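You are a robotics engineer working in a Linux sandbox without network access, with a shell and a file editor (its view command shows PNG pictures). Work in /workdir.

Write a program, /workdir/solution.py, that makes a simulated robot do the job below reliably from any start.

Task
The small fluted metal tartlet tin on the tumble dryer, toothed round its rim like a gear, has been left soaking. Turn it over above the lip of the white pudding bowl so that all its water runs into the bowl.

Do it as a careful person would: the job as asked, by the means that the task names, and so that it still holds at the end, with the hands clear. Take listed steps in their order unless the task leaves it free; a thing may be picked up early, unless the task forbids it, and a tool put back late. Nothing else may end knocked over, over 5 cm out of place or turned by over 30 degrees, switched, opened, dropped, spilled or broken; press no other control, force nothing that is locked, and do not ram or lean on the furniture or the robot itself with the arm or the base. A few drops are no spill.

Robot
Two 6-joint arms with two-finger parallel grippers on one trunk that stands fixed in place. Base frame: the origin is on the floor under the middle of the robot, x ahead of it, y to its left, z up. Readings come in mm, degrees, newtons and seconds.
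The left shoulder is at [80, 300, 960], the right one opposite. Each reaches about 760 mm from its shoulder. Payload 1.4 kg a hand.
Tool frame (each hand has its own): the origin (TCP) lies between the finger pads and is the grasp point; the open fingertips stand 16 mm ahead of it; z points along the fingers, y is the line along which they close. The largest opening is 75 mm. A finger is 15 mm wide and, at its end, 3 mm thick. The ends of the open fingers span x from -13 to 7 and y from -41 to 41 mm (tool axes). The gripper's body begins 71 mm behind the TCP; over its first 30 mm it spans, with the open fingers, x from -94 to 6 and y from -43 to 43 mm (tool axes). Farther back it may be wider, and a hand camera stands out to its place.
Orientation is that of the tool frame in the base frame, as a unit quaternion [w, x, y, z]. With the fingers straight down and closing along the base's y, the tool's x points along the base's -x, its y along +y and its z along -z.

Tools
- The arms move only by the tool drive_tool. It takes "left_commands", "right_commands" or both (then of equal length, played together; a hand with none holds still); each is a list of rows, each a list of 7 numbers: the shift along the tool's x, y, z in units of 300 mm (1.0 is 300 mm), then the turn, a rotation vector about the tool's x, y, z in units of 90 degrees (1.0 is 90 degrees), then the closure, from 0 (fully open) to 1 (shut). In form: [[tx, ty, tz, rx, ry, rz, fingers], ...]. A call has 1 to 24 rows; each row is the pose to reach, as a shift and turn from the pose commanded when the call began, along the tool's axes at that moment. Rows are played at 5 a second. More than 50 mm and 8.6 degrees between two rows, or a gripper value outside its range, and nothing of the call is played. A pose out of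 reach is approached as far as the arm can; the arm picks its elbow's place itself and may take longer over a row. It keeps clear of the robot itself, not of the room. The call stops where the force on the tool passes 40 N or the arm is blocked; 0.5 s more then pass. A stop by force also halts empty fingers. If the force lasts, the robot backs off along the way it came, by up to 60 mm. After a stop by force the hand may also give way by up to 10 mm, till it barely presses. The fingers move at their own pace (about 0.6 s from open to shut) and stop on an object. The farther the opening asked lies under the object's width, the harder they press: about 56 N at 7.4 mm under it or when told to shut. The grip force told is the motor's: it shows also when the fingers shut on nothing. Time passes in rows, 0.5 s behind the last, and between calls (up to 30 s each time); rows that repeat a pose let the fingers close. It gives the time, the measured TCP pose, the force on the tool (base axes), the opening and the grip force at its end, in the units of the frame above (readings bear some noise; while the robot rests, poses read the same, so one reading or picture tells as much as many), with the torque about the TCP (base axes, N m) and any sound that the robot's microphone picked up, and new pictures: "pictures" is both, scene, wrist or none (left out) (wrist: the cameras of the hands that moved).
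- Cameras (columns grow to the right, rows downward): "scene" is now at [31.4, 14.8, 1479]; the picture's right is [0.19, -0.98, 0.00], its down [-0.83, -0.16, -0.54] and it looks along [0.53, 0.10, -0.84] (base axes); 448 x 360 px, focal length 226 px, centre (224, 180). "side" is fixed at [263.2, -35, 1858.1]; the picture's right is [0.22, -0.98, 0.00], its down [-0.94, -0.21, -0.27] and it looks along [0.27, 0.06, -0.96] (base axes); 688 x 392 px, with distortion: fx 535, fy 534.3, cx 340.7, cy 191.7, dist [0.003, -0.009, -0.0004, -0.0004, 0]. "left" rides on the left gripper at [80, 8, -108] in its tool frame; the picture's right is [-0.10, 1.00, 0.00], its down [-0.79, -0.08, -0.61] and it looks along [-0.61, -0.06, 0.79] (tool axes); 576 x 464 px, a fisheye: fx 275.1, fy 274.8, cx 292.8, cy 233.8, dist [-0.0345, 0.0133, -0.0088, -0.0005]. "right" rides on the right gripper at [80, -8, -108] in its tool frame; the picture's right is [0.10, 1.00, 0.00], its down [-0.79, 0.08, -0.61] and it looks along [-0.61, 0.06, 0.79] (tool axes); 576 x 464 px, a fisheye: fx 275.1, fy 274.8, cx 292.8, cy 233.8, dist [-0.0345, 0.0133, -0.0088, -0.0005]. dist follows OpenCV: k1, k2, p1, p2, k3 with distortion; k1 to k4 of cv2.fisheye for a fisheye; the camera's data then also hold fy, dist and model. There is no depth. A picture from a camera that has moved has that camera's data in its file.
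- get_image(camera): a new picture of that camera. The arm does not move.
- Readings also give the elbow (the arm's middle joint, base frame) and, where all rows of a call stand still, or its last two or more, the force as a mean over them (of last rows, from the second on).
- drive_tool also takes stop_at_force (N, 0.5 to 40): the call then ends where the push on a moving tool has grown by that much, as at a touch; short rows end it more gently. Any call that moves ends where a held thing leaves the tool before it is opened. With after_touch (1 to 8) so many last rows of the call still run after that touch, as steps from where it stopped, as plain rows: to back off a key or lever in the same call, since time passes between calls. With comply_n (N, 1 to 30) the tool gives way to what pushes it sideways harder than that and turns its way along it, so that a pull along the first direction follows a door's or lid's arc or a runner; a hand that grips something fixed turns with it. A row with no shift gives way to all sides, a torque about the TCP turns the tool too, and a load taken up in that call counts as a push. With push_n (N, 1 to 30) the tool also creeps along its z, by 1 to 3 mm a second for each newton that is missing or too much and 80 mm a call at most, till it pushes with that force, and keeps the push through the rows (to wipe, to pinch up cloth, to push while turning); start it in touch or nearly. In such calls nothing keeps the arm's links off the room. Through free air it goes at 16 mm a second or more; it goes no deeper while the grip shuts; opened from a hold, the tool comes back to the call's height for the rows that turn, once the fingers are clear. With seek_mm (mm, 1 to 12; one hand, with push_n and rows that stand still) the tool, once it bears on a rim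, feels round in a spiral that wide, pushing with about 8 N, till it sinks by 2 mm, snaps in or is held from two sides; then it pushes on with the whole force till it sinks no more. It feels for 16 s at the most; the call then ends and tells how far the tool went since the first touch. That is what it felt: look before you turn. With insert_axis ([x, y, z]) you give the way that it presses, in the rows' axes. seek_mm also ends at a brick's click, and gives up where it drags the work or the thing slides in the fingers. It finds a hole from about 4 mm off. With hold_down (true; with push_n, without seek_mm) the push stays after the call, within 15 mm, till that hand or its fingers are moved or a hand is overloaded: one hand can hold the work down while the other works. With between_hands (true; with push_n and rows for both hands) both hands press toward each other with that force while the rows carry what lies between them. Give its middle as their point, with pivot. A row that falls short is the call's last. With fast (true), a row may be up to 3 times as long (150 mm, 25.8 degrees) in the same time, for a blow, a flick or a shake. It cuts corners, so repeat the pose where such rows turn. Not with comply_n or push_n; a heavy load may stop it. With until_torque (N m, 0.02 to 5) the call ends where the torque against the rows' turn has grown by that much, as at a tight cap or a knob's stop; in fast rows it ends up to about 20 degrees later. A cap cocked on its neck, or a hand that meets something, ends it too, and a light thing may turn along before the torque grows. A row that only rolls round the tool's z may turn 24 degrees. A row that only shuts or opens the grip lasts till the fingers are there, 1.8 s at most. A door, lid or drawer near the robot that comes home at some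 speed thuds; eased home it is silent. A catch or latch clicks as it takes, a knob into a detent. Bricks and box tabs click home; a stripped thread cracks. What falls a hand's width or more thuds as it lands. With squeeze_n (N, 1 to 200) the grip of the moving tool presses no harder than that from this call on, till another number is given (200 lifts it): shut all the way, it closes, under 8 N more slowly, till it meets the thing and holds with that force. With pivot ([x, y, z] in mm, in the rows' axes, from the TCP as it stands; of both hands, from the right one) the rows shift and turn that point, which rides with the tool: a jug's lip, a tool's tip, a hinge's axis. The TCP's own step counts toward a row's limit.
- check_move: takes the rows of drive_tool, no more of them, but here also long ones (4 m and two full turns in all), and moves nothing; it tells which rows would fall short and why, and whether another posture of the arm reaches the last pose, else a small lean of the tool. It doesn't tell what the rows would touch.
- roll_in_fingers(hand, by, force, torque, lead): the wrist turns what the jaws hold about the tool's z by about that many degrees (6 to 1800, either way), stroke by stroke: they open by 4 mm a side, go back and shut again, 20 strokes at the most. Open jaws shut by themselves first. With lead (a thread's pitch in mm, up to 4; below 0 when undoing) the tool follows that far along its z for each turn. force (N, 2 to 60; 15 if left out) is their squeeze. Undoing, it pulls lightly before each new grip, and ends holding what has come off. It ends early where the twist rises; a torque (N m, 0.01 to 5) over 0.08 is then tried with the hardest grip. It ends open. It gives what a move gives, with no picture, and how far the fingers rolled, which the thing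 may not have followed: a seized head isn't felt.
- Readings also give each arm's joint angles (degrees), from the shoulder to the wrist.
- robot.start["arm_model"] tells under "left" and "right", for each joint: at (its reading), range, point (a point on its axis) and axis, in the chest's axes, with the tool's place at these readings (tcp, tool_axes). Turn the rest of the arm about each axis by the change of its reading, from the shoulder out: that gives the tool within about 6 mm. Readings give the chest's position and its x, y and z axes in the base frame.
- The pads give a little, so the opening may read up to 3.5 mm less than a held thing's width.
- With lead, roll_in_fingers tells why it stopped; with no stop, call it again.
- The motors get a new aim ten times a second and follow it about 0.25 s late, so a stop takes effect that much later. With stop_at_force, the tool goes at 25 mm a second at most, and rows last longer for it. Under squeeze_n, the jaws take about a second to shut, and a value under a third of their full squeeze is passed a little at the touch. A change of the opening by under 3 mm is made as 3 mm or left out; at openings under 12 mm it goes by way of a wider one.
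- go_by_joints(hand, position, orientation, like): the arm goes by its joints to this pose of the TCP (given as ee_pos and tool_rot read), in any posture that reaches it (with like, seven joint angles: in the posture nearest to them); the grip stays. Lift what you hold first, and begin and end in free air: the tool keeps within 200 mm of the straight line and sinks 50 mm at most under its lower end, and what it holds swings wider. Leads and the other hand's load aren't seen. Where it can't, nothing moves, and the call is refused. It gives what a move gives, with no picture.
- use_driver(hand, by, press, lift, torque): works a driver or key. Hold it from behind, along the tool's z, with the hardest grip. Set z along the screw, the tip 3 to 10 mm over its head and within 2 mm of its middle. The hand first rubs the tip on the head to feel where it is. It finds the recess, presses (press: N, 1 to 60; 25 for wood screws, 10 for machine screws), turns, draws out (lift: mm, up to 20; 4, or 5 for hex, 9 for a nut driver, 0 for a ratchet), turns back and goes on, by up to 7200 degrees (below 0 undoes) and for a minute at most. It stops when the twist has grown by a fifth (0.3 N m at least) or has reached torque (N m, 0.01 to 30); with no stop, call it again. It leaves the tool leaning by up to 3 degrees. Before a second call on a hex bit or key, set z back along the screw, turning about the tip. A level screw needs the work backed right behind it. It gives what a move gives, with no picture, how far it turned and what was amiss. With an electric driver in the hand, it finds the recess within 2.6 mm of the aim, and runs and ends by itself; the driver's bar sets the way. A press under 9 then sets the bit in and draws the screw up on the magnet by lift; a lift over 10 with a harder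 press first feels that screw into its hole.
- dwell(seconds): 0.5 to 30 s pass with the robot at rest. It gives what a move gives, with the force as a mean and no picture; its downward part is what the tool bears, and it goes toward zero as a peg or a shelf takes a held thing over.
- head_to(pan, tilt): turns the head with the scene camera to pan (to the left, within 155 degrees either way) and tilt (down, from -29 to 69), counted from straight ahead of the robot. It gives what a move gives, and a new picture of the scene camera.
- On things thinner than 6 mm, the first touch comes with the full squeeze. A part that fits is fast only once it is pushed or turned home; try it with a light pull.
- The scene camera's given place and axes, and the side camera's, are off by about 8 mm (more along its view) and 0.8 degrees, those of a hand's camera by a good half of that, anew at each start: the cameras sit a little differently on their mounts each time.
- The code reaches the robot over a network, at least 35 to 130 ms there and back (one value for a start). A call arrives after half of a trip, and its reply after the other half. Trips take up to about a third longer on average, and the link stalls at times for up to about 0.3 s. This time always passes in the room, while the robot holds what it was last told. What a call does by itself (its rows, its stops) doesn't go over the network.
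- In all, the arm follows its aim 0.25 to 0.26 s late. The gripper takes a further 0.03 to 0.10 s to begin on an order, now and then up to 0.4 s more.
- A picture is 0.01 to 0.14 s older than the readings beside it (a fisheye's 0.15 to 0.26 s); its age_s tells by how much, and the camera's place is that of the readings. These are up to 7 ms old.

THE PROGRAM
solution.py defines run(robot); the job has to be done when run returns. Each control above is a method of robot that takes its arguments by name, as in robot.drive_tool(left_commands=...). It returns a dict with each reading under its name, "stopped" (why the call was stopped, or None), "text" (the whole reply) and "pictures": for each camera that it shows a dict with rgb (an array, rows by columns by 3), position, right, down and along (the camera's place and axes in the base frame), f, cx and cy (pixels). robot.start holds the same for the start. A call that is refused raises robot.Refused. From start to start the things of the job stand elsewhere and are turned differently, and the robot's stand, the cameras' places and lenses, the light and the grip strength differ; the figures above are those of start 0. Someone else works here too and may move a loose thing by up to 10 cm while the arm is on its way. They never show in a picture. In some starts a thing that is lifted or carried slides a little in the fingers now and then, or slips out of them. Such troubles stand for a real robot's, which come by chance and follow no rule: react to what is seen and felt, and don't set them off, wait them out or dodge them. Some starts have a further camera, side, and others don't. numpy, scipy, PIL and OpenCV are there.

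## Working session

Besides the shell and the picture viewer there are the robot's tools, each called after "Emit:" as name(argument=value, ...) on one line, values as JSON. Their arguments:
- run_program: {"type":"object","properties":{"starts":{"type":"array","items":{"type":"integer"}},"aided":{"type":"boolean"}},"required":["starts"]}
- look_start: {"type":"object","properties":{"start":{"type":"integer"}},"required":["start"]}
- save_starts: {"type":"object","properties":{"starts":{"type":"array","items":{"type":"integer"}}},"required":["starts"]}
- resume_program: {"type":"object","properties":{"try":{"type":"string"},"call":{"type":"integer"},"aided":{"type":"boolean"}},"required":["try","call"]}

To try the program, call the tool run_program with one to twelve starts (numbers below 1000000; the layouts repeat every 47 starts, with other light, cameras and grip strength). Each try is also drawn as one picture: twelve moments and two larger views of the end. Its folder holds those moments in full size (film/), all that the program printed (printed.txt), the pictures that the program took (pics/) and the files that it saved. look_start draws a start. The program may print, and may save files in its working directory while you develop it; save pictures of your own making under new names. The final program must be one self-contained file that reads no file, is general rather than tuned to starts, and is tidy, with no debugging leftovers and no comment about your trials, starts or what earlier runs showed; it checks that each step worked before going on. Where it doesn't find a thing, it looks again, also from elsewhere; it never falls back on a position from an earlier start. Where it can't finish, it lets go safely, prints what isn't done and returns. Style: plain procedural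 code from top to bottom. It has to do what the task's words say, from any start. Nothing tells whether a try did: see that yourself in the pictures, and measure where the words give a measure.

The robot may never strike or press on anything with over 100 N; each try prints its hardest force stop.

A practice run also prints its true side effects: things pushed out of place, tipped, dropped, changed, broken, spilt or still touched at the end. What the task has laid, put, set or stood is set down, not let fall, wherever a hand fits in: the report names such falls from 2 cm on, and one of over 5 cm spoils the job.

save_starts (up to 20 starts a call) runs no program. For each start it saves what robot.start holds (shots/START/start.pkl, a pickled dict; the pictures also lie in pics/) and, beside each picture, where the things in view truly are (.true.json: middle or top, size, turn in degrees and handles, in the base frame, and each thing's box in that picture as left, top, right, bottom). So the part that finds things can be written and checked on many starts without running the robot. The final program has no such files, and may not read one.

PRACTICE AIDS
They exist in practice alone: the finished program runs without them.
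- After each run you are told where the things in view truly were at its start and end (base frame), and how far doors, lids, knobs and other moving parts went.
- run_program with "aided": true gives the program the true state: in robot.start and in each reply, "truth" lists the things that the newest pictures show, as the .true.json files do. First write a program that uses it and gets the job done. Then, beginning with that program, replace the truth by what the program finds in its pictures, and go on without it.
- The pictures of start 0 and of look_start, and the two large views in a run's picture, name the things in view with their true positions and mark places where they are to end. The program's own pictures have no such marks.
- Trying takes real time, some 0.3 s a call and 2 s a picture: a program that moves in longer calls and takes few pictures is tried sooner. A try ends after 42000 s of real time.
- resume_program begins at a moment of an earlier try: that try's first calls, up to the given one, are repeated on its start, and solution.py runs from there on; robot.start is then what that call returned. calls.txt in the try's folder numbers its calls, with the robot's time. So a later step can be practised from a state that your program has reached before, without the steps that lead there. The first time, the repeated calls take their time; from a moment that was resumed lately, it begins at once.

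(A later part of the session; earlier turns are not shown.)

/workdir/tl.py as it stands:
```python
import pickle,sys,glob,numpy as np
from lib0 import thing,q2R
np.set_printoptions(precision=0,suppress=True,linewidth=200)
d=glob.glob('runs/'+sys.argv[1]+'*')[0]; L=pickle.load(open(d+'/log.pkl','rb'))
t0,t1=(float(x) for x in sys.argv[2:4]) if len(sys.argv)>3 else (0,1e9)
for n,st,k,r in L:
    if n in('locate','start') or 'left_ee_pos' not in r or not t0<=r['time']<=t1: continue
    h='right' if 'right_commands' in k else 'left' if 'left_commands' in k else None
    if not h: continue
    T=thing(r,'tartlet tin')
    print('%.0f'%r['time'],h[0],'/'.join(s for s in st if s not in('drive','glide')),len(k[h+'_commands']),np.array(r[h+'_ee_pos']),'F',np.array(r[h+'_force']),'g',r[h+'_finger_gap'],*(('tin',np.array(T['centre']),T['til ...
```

Emit:
run_program(starts=[9,42,40,2,38], aided=true)

```text
start 9: the program ran to its end; ended at 47 s after 31 calls; force stops 0; side effects: none; picture: runs/009_start9/film.png
truly, at the start (base frame, mm): tartlet tin middle [715.0, 84.0, 863.0], turned 160.0 degrees; pudding bowl middle [784.0, -85.0, 880.0], turned -70.0 degrees; tumble dryer start button middle [344.0, -285.0, 760.0], slid to -0.0 (shut 0.0, open 2.0); washing machine start button middle [364.0, 345.0, 760.0], slid to -0.0 (shut 0.0, open 2.0); tumble dryer power button middle [344.0, -180.0, 760.0], slid to -0.0 (shut 0.0, open 2.0); tumble dryer water tank middle [418.0, 158.0, 768.0], slid to 0.0 (shut 0.0, open 200.0); washing machine power button middle [364.0, 450.0, 760.0], slid to -0.0 (shut 0.0, open 2.0); sock middle [619.0, 448.0, 855.0], its own corners (two of the hem, then the upper outer ends) [[476.0, 577.0, 859.0], [553.0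, 386.0, 852.0], [800.0, 363.0, 853.0], [799.0, 443.0, 855.0]], the middle of its top edge [571.0, 468.0, 852.0], 100% lying open; tumble dryer program dial middle [336.0, -25.0, 776.0], turned to -0.0 degrees (shut 0.0, open 315.0); washing machine program dial middle [356.0, 605.0, 776.0], turned to -0.0 degrees (shut 0.0, open 315.0)
truly, at the end (base frame, mm): tartlet tin middle [715.0, 84.0, 863.0], turned 160.0 degrees; pudding bowl middle [784.0, -85.0, 880.0], turned -70.0 degrees; sock middle [619.0, 448.0, 855.0], its own corners (two of the hem, then the upper outer ends) [[476.0, 577.0, 859.0], [553.0, 386.0, 852.0], [800.0, 363.0, 853.0], [799.0, 443.0, 855.0]], the middle of its top edge [571.0, 468.0, 852.0], 100% lying open; washing machine program dial middle [356.0, 605.0, 776.0], turned to -0.0 degrees (shut 0.0, open 315.0); tumble dryer water tank middle [418.0, 158.0, 768.0], slid to 0.0 (shut 0.0, open 200.0); sock middle [619.0, 718.0, 855.0], its own corners (two of the hem, then the upper outer ends) [[476.0, 847.0, 859.0], [553.0, 656.0, 852.0], [800.0, 633.0, 853.0], [799.0, 713.0, 855.0]], the middle of its top edge [571.0, 738.0, 852.0], 100% lying open
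truly, parts that move: tumble dryer start button slides from 0 (shut) to 2 (open) mm: -0 at the start, -0 to -0 on the way, -0 at the end; washing machine start button slides from 0 (shut) to 2 (open) mm: -0 at the start, -0 to -0 on the way, -0 at the end; tumble dryer power button slides from 0 (shut) to 2 (open) mm: -0 at the start, -0 to -0 on the way, -0 at the end; tumble dryer water tank slides from 0 (shut) to 200 (open) mm: 0 at the start, 0 to 0 on the way, 0 at the end; washing machine power button slides from 0 (shut) to 2 (open) mm: -0 at the start, -0 to -0 on the way, -0 at the end; tumble dryer program dial turns from 0 (shut) to 315 (open) degrees: -0 at the start, -0 to -0 on the way, -0 at the end; washing machine program dial turns from 0 (shut) to 315 (open) degrees: -0 at the start, -0 to -0 on the way, -0 at the end
Trouble: the fingers didn't get round the tin
Not done

start 42: the program ran to its end; ended at 269 s after 169 calls; force stops 0; side effects: tartlet tin tipped; spilled 24 ml or g; something was spilt; picture: runs/009_start42/film.png
truly, at the start (base frame, mm): tartlet tin middle [739.0, 178.0, 863.0], turned 97.0 degrees; pudding bowl middle [745.0, -288.0, 880.0], turned -17.0 degrees; washing machine start button middle [414.0, 295.0, 760.0], slid to -0.0 (shut 0.0, open 2.0); tumble dryer start button middle [394.0, -335.0, 760.0], slid to -0.0 (shut 0.0, open 2.0); tumble dryer power button middle [394.0, -230.0, 760.0], slid to -0.0 (shut 0.0, open 2.0); washing machine power button middle [414.0, 400.0, 760.0], slid to -0.0 (shut 0.0, open 2.0); tumble dryer water tank middle [468.0, 108.0, 768.0], slid to 0.0 (shut 0.0, open 200.0); tumble dryer program dial middle [386.0, -75.0, 776.0], turned to -0.0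 degrees (shut 0.0, open 315.0); washing machine program dial middle [406.0, 555.0, 776.0], turned to -0.0 degrees (shut 0.0, open 315.0); sock middle [669.0, 398.0, 855.0], its own corners (two of the hem, then the upper outer ends) [[526.0, 527.0, 859.0], [603.0, 336.0, 852.0], [850.0, 313.0, 853.0], [849.0, 393.0, 855.0]], the middle of its top edge [621.0, 418.0, 852.0], 100% lying open
truly, at the end (base frame, mm): tartlet tin middle [743.0, -287.0, 867.0], turned -10.0 degrees; pudding bowl middle [745.0, -288.0, 880.0], turned -17.0 degrees; tumble dryer start button middle [394.0, -335.0, 760.0], slid to -0.0 (shut 0.0, open 2.0); washing machine program dial middle [406.0, 555.0, 776.0], turned to -0.0 degrees (shut 0.0, open 315.0); sock middle [669.0, 398.0, 855.0], its own corners (two of the hem, then the upper outer ends) [[526.0, 527.0, 859.0], [603.0, 336.0, 852.0], [850.0, 313.0, 853.0], [849.0, 393.0, 855.0]], the middle of its top edge [621.0, 418.0, 852.0], 100% lying open; tumble dryer power button middle [394.0, -230.0, 760.0], slid to -0.0 (shut 0.0, open 2.0); tumble dryer program dial middle [386.0, -75.0, 776.0], turned to -0.0 degrees (shut 0.0, open 315.0); tumble dryer water tank middle [468.0, 108.0, 768.0], slid to 0.0 (shut 0.0, open 200.0); sock middle [669.0, 668.0, 855.0], its own corners (two of the hem, then the upper outer ends) [[526.0, 797.0, 859.0], [603.0, 606.0, 852.0], [850.0, 583.0, 853.0], [849.0, 663.0, 855.0]], the middle of its top edge [621.0, 688.0, 852.0], 100% lying open
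truly, parts that move: washing machine start button slides from 0 (shut) to 2 (open) mm: -0 at the start, -0 to -0 on the way, -0 at the end; tumble dryer start button slides from 0 (shut) to 2 (open) mm: -0 at the start, -0 to -0 on the way, -0 at the end; tumble dryer power button slides from 0 (shut) to 2 (open) mm: -0 at the start, -0 to -0 on the way, -0 at the end; washing machine power button slides from 0 (shut) to 2 (open) mm: -0 at the start, -0 to -0 on the way, -0 at the end; tumble dryer water tank slides from 0 (shut) to 200 (open) mm: 0 at the start, 0 to 0 on the way, 0 at the end; tumble dryer program dial turns from 0 (shut) to 315 (open) degrees: -0 at the start, -0 to -0 on the way, -0 at the end; washing machine program dial turns from 0 (shut) to 315 (open) degrees: -0 at the start, -0 to -0 on the way, -0 at the end; washing machine soap drawer slides from 0 (shut) to 200 (open) mm: 0 at the start, 0 to 0 on the way, 0 at the end
Trouble: the tin slipped out of the fingers
Trouble: the tin slipped out of the fingers
Trouble: the tin slipped out of the fingers
Trouble: the tin slipped out of the fingers
Trouble: the tin slipped out of the fingers
Not done

start 40: the program ran to its end; ended at 149 s after 97 calls; force stops 0; side effects: none; picture: runs/009_start40/film.png
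truly, at the start (base frame, mm): tartlet tin middle [523.0, 147.0, 863.0], turned -128.0 degrees; pudding bowl middle [803.0, -117.0, 880.0], turned 178.0 degrees; tumble dryer start button middle [394.0, -285.0, 760.0], slid to -0.0 (shut 0.0, open 2.0); washing machine start button middle [414.0, 345.0, 760.0], slid to -0.0 (shut 0.0, open 2.0); tumble dryer power button middle [394.0, -180.0, 760.0], slid to -0.0 (shut 0.0, open 2.0); tumble dryer water tank middle [468.0, 158.0, 768.0], slid to 0.0 (shut 0.0, open 200.0); washing machine power button middle [414.0, 450.0, 760.0], slid to -0.0 (shut 0.0, open 2.0); tumble dryer program dial middle [386.0, -25.0, 776.0], turned to -0.0 degrees (shut 0.0, open 315.0); sock middle [669.0, 448.0, 855.0], its own corners (two of the hem, then the upper outer ends) [[526.0, 577.0, 859.0], [603.0, 386.0, 852.0], [850.0, 363.0, 853.0], [849.0, 443.0, 855.0]], the middle of its top edge [621.0, 468.0, 852.0], 100% lying open; washing machine program dial middle [406.0, 605.0, 776.0], turned to -0.0 degrees (shut 0.0, open 315.0); egg cup middle [820.0, 150.0, 877.0], turned -180.0 degrees
truly, at the end (base frame, mm): tartlet tin middle [453.0, -78.0, 863.0], turned -155.0 degrees; pudding bowl middle [803.0, -117.0, 880.0], turned 178.0 degrees; tumble dryer start button middle [394.0, -285.0, 760.0], slid to -0.0 (shut 0.0, open 2.0); washing machine program dial middle [406.0, 605.0, 776.0], turned to -0.0 degrees (shut 0.0, open 315.0); sock middle [669.0, 448.0, 855.0], its own corners (two of the hem, then the upper outer ends) [[526.0, 577.0, 859.0], [603.0, 386.0, 852.0], [850.0, 363.0, 853.0], [849.0, 443.0, 855.0]], the middle of its top edge [621.0, 468.0, 852.0], 100% lying open; tumble dryer power button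 middle [394.0, -180.0, 760.0], slid to -0.0 (shut 0.0, open 2.0); tumble dryer water tank middle [468.0, 158.0, 768.0], slid to 0.0 (shut 0.0, open 200.0)
truly, parts that move: tumble dryer start button slides from 0 (shut) to 2 (open) mm: -0 at the start, -0 to -0 on the way, -0 at the end; washing machine start button slides from 0 (shut) to 2 (open) mm: -0 at the start, -0 to -0 on the way, -0 at the end; tumble dryer power button slides from 0 (shut) to 2 (open) mm: -0 at the start, -0 to -0 on the way, -0 at the end; tumble dryer water tank slides from 0 (shut) to 200 (open) mm: 0 at the start, 0 to 0 on the way, 0 at the end; washing machine power button slides from 0 (shut) to 2 (open) mm: -0 at the start, -0 to -0 on the way, -0 at the end; tumble dryer program dial turns from 0 (shut) to 315 (open) degrees: -0 at the start, -0 to -0 on the way, -0 at the end; washing machine program dial turns from 0 (shut) to 315 (open) degrees: -0 at the start, -0 to -0 on the way, -0 at the end; tumble dryer door turns from 0 (shut) to 130 (open) degrees: 0 at the start, 0 to 0 on the way, 0 at the end

start 2: the program ran to its end; ended at 196 s after 131 calls; force stops 0; side effects: none; picture: runs/009_start2/film.png
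truly, at the start (base frame, mm): tartlet tin middle [699.0, 111.0, 863.0], turned -90.0 degrees; pudding bowl middle [628.0, -83.0, 880.0], turned -10.0 degrees; tumble dryer start button middle [394.0, -335.0, 760.0], slid to -0.0 (shut 0.0, open 2.0); washing machine start button middle [414.0, 295.0, 760.0], slid to -0.0 (shut 0.0, open 2.0); tumble dryer power button middle [394.0, -230.0, 760.0], slid to -0.0 (shut 0.0, open 2.0); washing machine power button middle [414.0, 400.0, 760.0], slid to -0.0 (shut 0.0, open 2.0); tumble dryer water tank middle [468.0, 108.0, 768.0], slid to 0.0 (shut 0.0, open 200.0); tumble dryer program dial middle [386.0, -75.0, 776.0], turned to -0.0 degrees (shut 0.0, open 315.0); washing machine program dial middle [406.0, 555.0, 776.0], turned to -0.0 degrees (shut 0.0, open 315.0); sock middle [669.0, 398.0, 855.0], its own corners (two of the hem, then the upper outer ends) [[526.0, 527.0, 859.0], [603.0, 336.0, 852.0], [850.0, 313.0, 853.0], [849.0, 393.0, 855.0]], the middle of its top edge [621.0, 418.0, 852.0], 100% lying open
truly, at the end (base frame, mm): tartlet tin middle [522.0, 106.0, 863.0], turned -92.0 degrees; pudding bowl middle [628.0, -83.0, 880.0], turned -10.0 degrees; tumble dryer start button middle [394.0, -335.0, 760.0], slid to -0.0 (shut 0.0, open 2.0); washing machine program dial middle [406.0, 555.0, 776.0], turned to -0.0 degrees (shut 0.0, open 315.0); tumble dryer power button middle [394.0, -230.0, 760.0], slid to -0.0 (shut 0.0, open 2.0); sock middle [669.0, 398.0, 855.0], its own corners (two of the hem, then the upper outer ends) [[526.0, 527.0, 859.0], [603.0, 336.0, 852.0], [850.0, 313.0, 853.0], [849.0, 393.0, 855.0]], the middle of its top edge [621.0, 418.0, 852.0], 100% lying open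; tumble dryer program dial middle [386.0, -75.0, 776.0], turned to -0.0 degrees (shut 0.0, open 315.0); sock middle [669.0, 668.0, 855.0], its own corners (two of the hem, then the upper outer ends) [[526.0, 797.0, 859.0], [603.0, 606.0, 852.0], [850.0, 583.0, 853.0], [849.0, 663.0, 855.0]], the middle of its top edge [621.0, 688.0, 852.0], 100% lying open; tumble dryer water tank middle [468.0, 108.0, 768.0], slid to 0.0 (shut 0.0, open 200.0); washing machine soap drawer middle [497.0, 736.0, 770.0], slid to 0.0 (shut 0.0, open 200.0)
truly, parts that move: tumble dryer start button slides from 0 (shut) to 2 (open) mm: -0 at the start, -0 to -0 on the way, -0 at the end; washing machine start button slides from 0 (shut) to 2 (open) mm: -0 at the start, -0 to -0 on the way, -0 at the end; tumble dryer power button slides from 0 (shut) to 2 (open) mm: -0 at the start, -0 to -0 on the way, -0 at the end; washing machine power button slides from 0 (shut) to 2 (open) mm: -0 at the start, -0 to -0 on the way, -0 at the end; tumble dryer water tank slides from 0 (shut) to 200 (open) mm: 0 at the start, 0 to 0 on the way, 0 at the end; tumble dryer program dial turns from 0 (shut) to 315 (open) degrees: -0 at the start, -0 to -0 on the way, -0 at the end; washing machine program dial turns from 0 (shut) to 315 (open) degrees: -0 at the start, -0 to -0 on the way, -0 at the end; washing machine soap drawer slides from 0 (shut) to 200 (open) mm: 0 at the start, 0 to 0 on the way, 0 at the end

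start 38: the program ran to its end; ended at 70 s after 41 calls; force stops 0; side effects: none; picture: runs/009_start38/film.png
truly, at the start (base frame, mm): tartlet tin middle [441.0, 21.0, 863.0], turned -52.0 degrees; pudding bowl middle [739.0, -128.0, 880.0], turned -52.0 degrees; tumble dryer start button middle [394.0, -285.0, 760.0], slid to -0.0 (shut 0.0, open 2.0); washing machine start button middle [414.0, 345.0, 760.0], slid to -0.0 (shut 0.0, open 2.0); tumble dryer power button middle [394.0, -180.0, 760.0], slid to -0.0 (shut 0.0, open 2.0); tumble dryer water tank middle [468.0, 158.0, 768.0], slid to 0.0 (shut 0.0, open 200.0); washing machine power button middle [414.0, 450.0, 760.0], slid to -0.0 (shut 0.0, open 2.0); tumble dryer program dial middle [386.0, -25.0, 776.0], turned to -0.0 degrees (shut 0.0, open 315.0); sock middle [669.0, 448.0, 855.0], its own corners (two of the hem, then the upper outer ends) [[526.0, 577.0, 859.0], [603.0, 386.0, 852.0], [850.0, 363.0, 853.0], [849.0, 443.0, 855.0]], the middle of its top edge [621.0, 468.0, 852.0], 100% lying open; washing machine program dial middle [406.0, 605.0, 776.0], turned to -0.0 degrees (shut 0.0, open 315.0); egg cup middle [762.0, 150.0, 877.0], turned -180.0 degrees
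truly, at the end (base frame, mm): tartlet tin middle [740.0, -122.0, 867.0], turned 27.0 degrees; pudding bowl middle [739.0, -128.0, 880.0], turned -52.0 degrees; washing machine power button middle [414.0, 450.0, 760.0], slid to -0.0 (shut 0.0, open 2.0); washing machine start button middle [414.0, 345.0, 760.0], slid to -0.0 (shut 0.0, open 2.0); tumble dryer start button middle [394.0, -285.0, 760.0], slid to -0.0 (shut 0.0, open 2.0); washing machine program dial middle [406.0, 605.0, 776.0], turned to -0.0 degrees (shut 0.0, open 315.0); sock middle [669.0, 448.0, 855.0], its own corners (two of the hem, then the upper outer ends) [[526.0, 577.0, 859.0], [603.0, 386.0, 852.0], [850.0, 363.0, 853.0], [849.0, 443.0, 855.0]], the middle of its top edge [621.0, 468.0, 852.0], 100% lying open; tumble dryer power button middle [394.0, -180.0, 760.0], slid to -0.0 (shut 0.0, open 2.0); tumble dryer water tank middle [468.0, 158.0, 768.0], slid to 0.0 (shut 0.0, open 200.0)
truly, parts that move: tumble dryer start button slides from 0 (shut) to 2 (open) mm: -0 at the start, -0 to -0 on the way, -0 at the end; washing machine start button slides from 0 (shut) to 2 (open) mm: -0 at the start, -0 to -0 on the way, -0 at the end; tumble dryer power button slides from 0 (shut) to 2 (open) mm: -0 at the start, -0 to -0 on the way, -0 at the end; tumble dryer water tank slides from 0 (shut) to 200 (open) mm: 0 at the start, 0 to 0 on the way, 0 at the end; washing machine power button slides from 0 (shut) to 2 (open) mm: -0 at the start, -0 to -0 on the way, -0 at the end; tumble dryer program dial turns from 0 (shut) to 315 (open) degrees: -0 at the start, -0 to -0 on the way, -0 at the end; washing machine program dial turns from 0 (shut) to 315 (open) degrees: -0 at the start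, -0 to -0 on the way, -0 at the end; tumble dryer door turns from 0 (shut) to 130 (open) degrees: 0 at the start, 0 to 0 on the way, 0 at the end
Trouble: the tin slipped out of the fingers
Not done
```

```bash
cd /workdir
for s in 9 38 42; do echo == $s; cut -c1-150 runs/009_start$s/notes.txt; done; python tl.py 009_start9 15 45
```

```text
== 9
2 TEXT left hand out of reach, approached as far as the arm can: row 7 (row 7: joint 4 at its end (1 is at the shoulder); short by 4.0 mm and 0.0 degr
11 survey (array([708.,  96.]), array([780., -76.]), array([344., 268.]), 147)
11 plan left -17.47 40 [399.  -72.  874.3]
16 see find_tin tin d [  9.5  -7.3 -13.4] turn [ 2.8  2.1 -0. ] 0.98
20 see pick_up tin d [-2.1  1.2  2.7] turn [0.7 1.7 0. ] 1.0
22 see pick_up tin d [-0.6 -0.1 -0.3] turn [-0.4 -1.  -0. ] 1.0
30 see pick_up tin d [6.9 0.9 1.7] turn [-0.6 -0.8 -0. ] 1.0
47 survey (array([708.,  92.]), array([780., -76.]), array([344., 268.]), 148)
47 end
== 38
10 survey (array([448.,  32.]), array([ 752., -120.]), array([404., 280.]), 164)
10 plan right 35.55 16 None
16 see find_tin tin d [-11.7  -7.3  -3. ] turn [3.9 3.7 0. ] 0.79
20 see pick_up tin d [-0.7 -1.9 -0. ] turn [-1.5  0.2  0. ] 0.84
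31 see pick_up/update_hold tin d [ 0.1 -1.3  0.7] turn [-0.5 -1.7 -0. ] 1.0
40 see find_bowl/update_hold tin d [-0.1 -0.   0.1] turn [ 0.4  0.3 -0. ] 1.0
40 see find_bowl lip d [ 1.8 -0.8 -2.6] turn [-1.7 -0.4  0. ] 0.94
58 STOPPED ['pour', 'drive'] stopped in row 6 (right hand): the held thing left the tool; the commanded pose is now the measured one
67 survey None
68 survey None
70 survey None
70 end
== 42
11 survey (array([724., 168.]), array([ 716., -276.]), array([392., 208.]), 183)
11 plan left -11.24 40 [502.  108.  874.3]
17 see find_tin tin d [20.3 11.   3.1] turn [ 5.6 -0.8  0. ] 0.93
23 survey (array([724., 168.]), array([ 716., -276.]), array([392., 208.]), 182)
24 survey (array([724., 168.]), array([ 716., -276.]), array([392., 208.]), 183)
24 plan left -10.84 35 [502.  108.  874.3]
29 see find_tin tin d [-1.1  0.5 -0.7] turn [0.3 0.  0. ] 0.92
37 see pick_up tin d [-3.8  5.6  3.9] turn [-1.5  1.  -0. ] 0.94
40 see pick_up tin d [-1.3  1.  -2.7] turn [ 0.5 -0.1 -0. ] 0.95
43 see pick_up tin d [ 0.7  0.6 -0.1] turn [-0.5 -1.5 -0. ] 0.97
53 see pick_up/update_hold tin d [ 4.9 -1.2  0.3] turn [-0.2 -1.5 -0. ] 0.89
57 STOPPED ['set_down', 'carry', 'travel', 'glide', 'drive'] stopped in row 12 (left hand): the held thing left the tool; the commanded pose is now th
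66 survey (array([624., 136.]), array([ 716., -276.]), array([392., 204.]), 182)
66 plan left -14.98 45 [502.  104.  874.3]
72 see find_tin tin d [ 0.3 -7.6 -0.3] turn [ 0.7 -0.5  0. ] 0.78
79 see pick_up tin d [-2.3  3.2  0.8] turn [ 0.1 -0.   0. ] 0.89
83 see pick_up tin d [-3.2  3.3  0.5] turn [-1.   0.8 -0. ] 0.99
87 see pick_up tin d [ 2.2 -0.8 -1.2] turn [-0.9  0.1  0. ] 0.94
94 see pick_up/update_hold tin d [ 6.3 -2.1  0.4] turn [-1. -0. -0.] 1.0
98 STOPPED ['set_down', 'carry', 'travel', 'glide', 'drive'] stopped in row 12 (left hand): the held thing left the tool; the commanded pose is now th
107 survey (array([504., 132.]), array([ 716., -276.]), array([392., 204.]), 183)
107 plan right 44.22 35 None
113 see find_tin tin d [-1.4 20.6 18. ] turn [ 4.9 -1.8 -0. ] 0.73
119 survey (array([504., 132.]), array([ 716., -276.]), array([392., 204.]), 182)
120 survey (array([504., 132.]), array([ 716., -276.]), array([392., 204.]), 183)
120 plan right 44.22 35 None
126 see find_tin tin d [-2.6 20.5 19.3] turn [ 3.3 -1.2  0. ] 0.83
132 survey (array([504., 132.]), array([ 716., -276.]), array([392., 204.]), 182)
133 survey (array([504., 132.]), array([ 716., -276.]), array([392., 204.]), 182)
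133 plan right 45.52 40 None
139 see find_tin tin d [ 0.7  0.6 -0.1] turn [ 0.9 -0.3 -0. ] 0.86
144 see pick_up tin d [ 0.8 -3.7  1.8] turn [-0.1 -0.4 -0. ] 0.8
146 see pick_up tin d [-0.7 -0.3 -0.5] turn [ 0.6  2.2 -0. ] 0.92
148 see pick_up tin d [-0.4 -0.1  1.3] turn [-0.2  1.7  0. ] 0.96
159 see pick_up/update_hold tin d [2.5 3.5 1.5] turn [0.4 1.9 0. ] 0.96
163 TEXT heard: thud
163 STOPPED ['find_bowl', 'carry', 'trim', 'glide', 'drive'] stopped in row 10 (right hand): the held thing left the tool; the commanded pose is now t
172 survey (array([472., 108.]), array([ 716., -276.]), array([392., 204.]), 182)
172 plan right 45.81 40 None
177 see find_tin tin d [-1.5  5.6 -2. ] turn [0.  0.9 0. ] 0.87
181 see pick_up tin d [-3.1 -3.4  1.8] turn [ 0.4  0.4 -0. ] 0.81
183 see pick_up tin d [-0.2 -0.6 -1.5] turn [-0.3  3.1 -0. ] 0.83
186 see pick_up tin d [ 1.5 -0.2  0.2] turn [-0.6  2.2  0. ] 0.9
193 STOPPED ['pick_up', 'trim', 'glide', 'drive'] stopped in row 8 (right hand): the held thing left the tool; the commanded pose is now the measured 
204 survey (array([452., 104.]), array([ 716., -276.]), array([392., 204.]), 182)
204 plan right 47.15 40 None
208 see find_tin tin d [ 3.5  3.2 -0.1] turn [-0.4 -0.1  0. ] 0.79
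215 see pick_up tin d [-1.  -1.7  2. ] turn [ 1.  -0.5  0. ] 0.88
218 see pick_up tin d [-0.1 -1.3 -1.9] turn [-0.9  1.4 -0. ] 0.84
221 see pick_up tin d [ 1.1 -0.9  0.9] turn [-1.1  1.2 -0. ] 0.92
228 see pick_up/update_hold tin d [ 1.1  1.3 -0.3] turn [-1.   0.9 -0. ] 0.91
242 see find_bowl/update_hold tin d [-2.3  0.2  0.5] turn [-0.6  0.2 -0. ] 1.0
242 see find_bowl lip d [ 36.1 -25.9  -6.2] turn [-1.7  0.2 -0. ] 0.91
260 STOPPED ['pour', 'drive'] stopped in row 3 (right hand): the held thing left the tool; the commanded pose is now the measured one
269 end
16 l find_tin/travel 16 [649. 116. 976.] F [-14.   4.  -3.] g 75.1 tin [715.  84. 863.] 0 160.0
17 l pick_up/travel 2 [671. 101. 956.] F [-5.  2. -1.] g 75.1 tin [715.  84. 863.] 0 160.0
20 l pick_up/trim 7 [676.  98. 918.] F [-1.  1.  2.] g 75.1 tin [715.  84. 863.] 0 160.0
20 l pick_up/trim 2 [675.  98. 906.] F [1. 0. 1.] g 75.1 tin [715.  84. 863.] 0 160.0
22 l pick_up/trim 5 [674.  98. 870.] F [2. 0. 1.] g 75.1 tin [715.  84. 863.] 0 160.0
24 l pick_up/trim 6 [684.  95. 841.] F [10. -4. -2.] g 75.1 tin [715.  84. 863.] 0 160.0
26 l pick_up/trim 6 [694.  92. 880.] F [ 2. -1. -0.] g 75.1 tin [715.  84. 863.] 0 160.0
27 l pick_up/trim 3 [695.  91. 881.] F [-5.  3. -0.] g 75.1 tin [715.  84. 863.] 0 160.0
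29 l pick_up/trim 3 [688.  94. 868.] F [-4.  0. -0.] g 75.1 tin [715.  84. 863.] 0 160.0
30 l pick_up/trim 4 [689.  95. 868.] F [ 1. -1.  1.] g 75.1 tin [715.  84. 863.] 0 160.0
32 l pick_up/trim 5 [691.  95. 870.] F [-2.  0.  1.] g 75.1 tin [715.  84. 863.] 0 160.0
33 l pick_up/trim 4 [695.  94. 874.] F [-6.  1. -1.] g 75.1 tin [715.  84. 863.] 0 160.0
35 l pick_up/trim 4 [685.  98. 862.] F [ 4. -1. -0.] g 75.1 tin [715.  84. 863.] 0 160.0
36 l pick_up/trim 5 [690.  97. 868.] F [ 0. -1. -1.] g 75.1 tin [715.  84. 863.] 0 160.0
38 l pick_up/trim 5 [692.  96. 870.] F [-3.  1. -1.] g 75.1 tin [715.  84. 863.] 0 160.0
39 l let_go/work_fingers 4 [692.  96. 870.] F [-6.  1. -1.] g 75.1 tin [715.  84. 863.] 0 160.0
42 l let_go 8 [668. 105. 934.] F [-8.  2. -2.] g 75.1 tin [715.  84. 863.] 0 160.0
43 l park 4 [ 639.  113. 1005.] F [-2.  1. -2.] g 75.1 tin [715.  84. 863.] 0 160.0
```

```bash
cd /workdir; python tl.py 009_start38 18 70; python tl.py 009_start42 20 120 | grep -v "park\|find_tin"
```

```text
19 r pick_up/trim 7 [403. -11. 961.] F [-0.  0.  2.] g 74.9 tin [441.  21. 863.] 0 -52.0
20 r pick_up/trim 1 [403. -11. 955.] F [-2. -2.  2.] g 74.9 tin [441.  21. 863.] 0 -52.0
23 r pick_up/trim 11 [402. -13. 870.] F [1. 1. 3.] g 74.9 tin [441.  21. 863.] 0 -52.0
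25 r pick_up/trim 6 [436.  10. 871.] F [-3. -2.  2.] g 74.9 tin [441.  21. 863.] 0 -53.0
28 r pick_up/work_fingers 8 [436.  10. 870.] F [-2. -1.  1.] g 65.0 tin [444.  18. 863.] 0 -53.0
30 r pick_up/trim 8 [433.   8. 896.] F [-0. -0. -4.] g 65.0 tin [441.  15. 888.] 2 -53.0
31 r pick_up/trim 3 [435.  11. 908.] F [ 0. -1. -2.] g 65.0 tin [444.  17. 901.] 0 -53.0
35 r find_bowl/carry/trim 14 [ 438.   12. 1044.] F [ 0. -1. -2.] g 65.0 tin [ 446.   19. 1037.] 1 -54.0
40 r find_bowl/carry/travel 21 [ 606. -156. 1043.] F [-5. -0. -2.] g 65.0 tin [ 614. -151. 1037.] 2 -75.0
40 r find_bowl/carry/travel/trim 1 [ 611. -158. 1043.] F [-4. -1. -2.] g 65.0 tin [ 618. -153. 1038.] 2 -76.0
44 r pour/carry/travel 12 [ 711. -115.  954.] F [-10.  -4.  -0.] g 65.0 tin [ 719. -113.  948.] 2 -76.0
45 r pour/carry/travel/trim 1 [ 715. -114.  954.] F [-11.  -3.  -1.] g 65.0 tin [ 723. -111.  948.] 2 -76.0
45 r pour/carry/trim 1 [ 716. -110.  955.] F [ 2. -0.  1.] g 65.0 tin [ 724. -107.  948.] 1 -76.0
46 r pour/carry/trim 1 [ 715. -112.  949.] F [-2. -1.  1.] g 65.0 tin [ 723. -108.  942.] 1 -76.0
48 r pour 6 [ 715. -110.  947.] F [-16.  -3.  -2.] g 65.0 tin [ 722. -103.  939.] 17 -82.0
50 r pour 6 [ 722. -108.  958.] F [-11.  -2.  -1.] g 64.5 tin [ 728. -102.  949.] 27 -90.0
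52 r pour 6 [ 730. -112.  962.] F [6. 2. 1.] g 64.5 tin [ 735. -103.  951.] 42 -104.0
54 r pour 6 [ 736. -114.  951.] F [-8. -1. -2.] g 64.5 tin [ 741. -104.  941.] 57 -123.0
56 r pour 6 [ 740. -124.  954.] F [11.  2. -0.] g 64.5 tin [ 746. -112.  944.] 72 -148.0
58 r pour 6 [ 741. -138.  964.] F [-2. -0.  0.] g 41.3 tin [ 740. -122.  867.] 0 27.0
60 r let_go/work_fingers 4 [ 741. -138.  964.] F [ 0.  0. -0.] g 74.6 tin [ 740. -122.  867.] 0 27.0
62 r let_go 8 [ 719. -141. 1028.] F [ 6.  1. -0.] g 74.6 tin [ 740. -122.  867.] 0 27.0
66 r park 18 [ 398. -416. 1057.] F [ 4. -0.  2.] g 74.6 tin [ 740. -122.  867.] 0 27.0
31 l pick_up/travel 1 [692. 180. 958.] F [-0. -0. -1.] g 75.0 tin [739. 178. 863.] 0 97.0
32 l pick_up/travel/trim 2 [695. 179. 973.] F [ 1.  1. -1.] g 75.0 tin [739. 178. 863.] 0 97.0
34 l pick_up/trim 7 [694. 176. 931.] F [ 3. -1.  2.] g 75.0 tin [739. 178. 863.] 0 97.0
35 l pick_up/trim 2 [694. 177. 928.] F [-0.  0.  1.] g 75.0 tin [739. 178. 863.] 0 97.0
36 l pick_up/trim 2 [692. 178. 914.] F [-9.  2.  0.] g 75.0 tin [739. 178. 863.] 0 97.0
36 l pick_up/trim 1 [693. 178. 915.] F [ 1. -2. -0.] g 75.0 tin [739. 178. 863.] 0 97.0
37 l pick_up/trim 1 [694. 178. 918.] F [-7.  2. -1.] g 75.0 tin [739. 178. 863.] 0 97.0
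39 l pick_up/trim 5 [694. 184. 890.] F [2. 0. 2.] g 75.0 tin [739. 178. 863.] 0 97.0
40 l pick_up/trim 2 [690. 184. 880.] F [-0. -0.  2.] g 75.0 tin [739. 178. 863.] 0 97.0
42 l pick_up/trim 6 [729. 180. 875.] F [-10.   2.   1.] g 75.0 tin [739. 178. 863.] 0 97.0
43 l pick_up/trim 1 [731. 179. 878.] F [-8.  2. -3.] g 75.0 tin [739. 178. 863.] 0 97.0
47 l pick_up/work_fingers 8 [730. 179. 877.] F [-10.   2.   0.] g 56.9 tin [744. 178. 863.] 0 107.0
49 l pick_up/trim 8 [729. 180. 913.] F [-8.  1. -1.] g 56.9 tin [742. 178. 898.] 0 107.0
50 l pick_up/trim 1 [728. 180. 910.] F [-6.  1. -0.] g 56.9 tin [742. 178. 895.] 1 107.0
51 l pick_up/trim 2 [731. 178. 923.] F [0. 1. 1.] g 56.9 tin [745. 177. 908.] 0 107.0
52 l pick_up/trim 2 [731. 180. 913.] F [ 1. -1.  0.] g 56.9 tin [744. 178. 898.] 0 107.0
53 l pick_up/trim 1 [729. 179. 912.] F [11. -3. -0.] g 56.9 tin [742. 178. 896.] 1 107.0
57 l set_down/carry/travel 20 [595. 145. 913.] F [-1.  1.  1.] g 17.8 tin [633. 143. 863.] 0 145.0
59 l let_go/work_fingers 4 [596. 146. 913.] F [-1.  1. -0.] g 75.0 tin [633. 143. 863.] 0 145.0
61 l let_go 8 [571. 153. 973.] F [ 1. -0. -2.] g 75.0 tin [633. 143. 863.] 0 145.0
73 l pick_up/travel 1 [591. 153. 976.] F [-8.  3. -3.] g 75.0 tin [633. 143. 863.] 0 145.0
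75 l pick_up/trim 8 [590. 148. 925.] F [-3.  2.  1.] g 75.0 tin [633. 143. 863.] 0 145.0
76 l pick_up/trim 1 [590. 148. 917.] F [-1.  1.  1.] g 75.0 tin [633. 143. 863.] 0 145.0
77 l pick_up/trim 1 [590. 148. 918.] F [ 1. -0.  2.] g 75.0 tin [633. 143. 863.] 0 145.0
78 l pick_up/trim 1 [590. 148. 917.] F [ 1. -1. -2.] g 75.0 tin [633. 143. 863.] 0 145.0
79 l pick_up/trim 1 [590. 150. 916.] F [-2. -1. -2.] g 75.0 tin [633. 143. 863.] 0 145.0
80 l pick_up/trim 5 [588. 151. 890.] F [ 0. -1.  2.] g 75.0 tin [633. 143. 863.] 0 145.0
82 l pick_up/trim 2 [587. 152. 875.] F [-3.  1.  1.] g 75.0 tin [633. 143. 863.] 0 145.0
82 l pick_up/trim 1 [586. 152. 875.] F [-5.  1. -1.] g 75.0 tin [633. 143. 863.] 0 145.0
83 l pick_up/trim 1 [588. 152. 878.] F [ 1. -1. -0.] g 75.0 tin [633. 143. 863.] 0 145.0
85 l pick_up/trim 5 [627. 144. 884.] F [-8.  2. -1.] g 75.0 tin [633. 143. 863.] 0 145.0
86 l pick_up/trim 1 [627. 145. 882.] F [-1. -1.  2.] g 75.0 tin [633. 143. 863.] 0 145.0
87 l pick_up/trim 1 [626. 144. 880.] F [ 2. -0.  2.] g 75.0 tin [633. 143. 863.] 0 145.0
90 l pick_up/work_fingers 8 [625. 145. 876.] F [-1.  0.  1.] g 58.0 tin [639. 141. 863.] 0 157.0
92 l pick_up/trim 8 [621. 148. 896.] F [-3. -0. -3.] g 58.0 tin [634. 142. 881.] 2 157.0
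94 l pick_up/trim 5 [624. 145. 915.] F [ 3. -1. -2.] g 58.0 tin [638. 142. 900.] 1 157.0
98 l set_down/carry/travel 12 [500. 120. 911.] F [-1.  1. -2.] g 34.6 tin [507. 137. 863.] 0 175.0
100 l let_go/work_fingers 4 [500. 121. 911.] F [-0.  0. -0.] g 75.0 tin [507. 137. 863.] 0 175.0
102 l let_go 8 [477. 130. 973.] F [-1.  1. -2.] g 75.0 tin [507. 137. 863.] 0 175.0
```

```bash
cd /workdir; ls; cat build.sh; wc -l p*.py dev.py
```

```text
__pycache__
build.sh
cam.py
data.py
dev.py
e1.py
e2.py
e3.py
e4.py
fit.py
kin.py
lib0.py
mont.py
p1_geom.py
p2_see.py
p2b_scene.py
p2c_wrist.py
p3_plan.py
p4_move.py
p5_job.py
pics
prog.py
reach.py
rect.py
runs
shots
solution.py
start0
t1.py
t2.py
t3.py
t4.py
t5.py
t6.py
t7.py
t8.py
tab.py
tips.py
tl.py
v
#!/bin/bash
# build.sh      -> development build (logs notes.txt, log.pkl);  build.sh final -> clean program
cd /workdir; cat p1_geom.py p2_see.py p2b_scene.py p2c_wrist.py p3_plan.py p4_move.py p5_job.py > prog.py
if [ "$1" = final ]; then grep -v '^ *note(' prog.py > solution.py; else cat prog.py dev.py > solution.py; fi
python -m py_compile solution.py && wc -l solution.py
   49 p1_geom.py
   42 p2_see.py
   68 p2b_scene.py
  116 p2c_wrist.py
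  165 p3_plan.py
  133 p4_move.py
  185 p5_job.py
  758 prog.py
   37 dev.py
 1553 total
```

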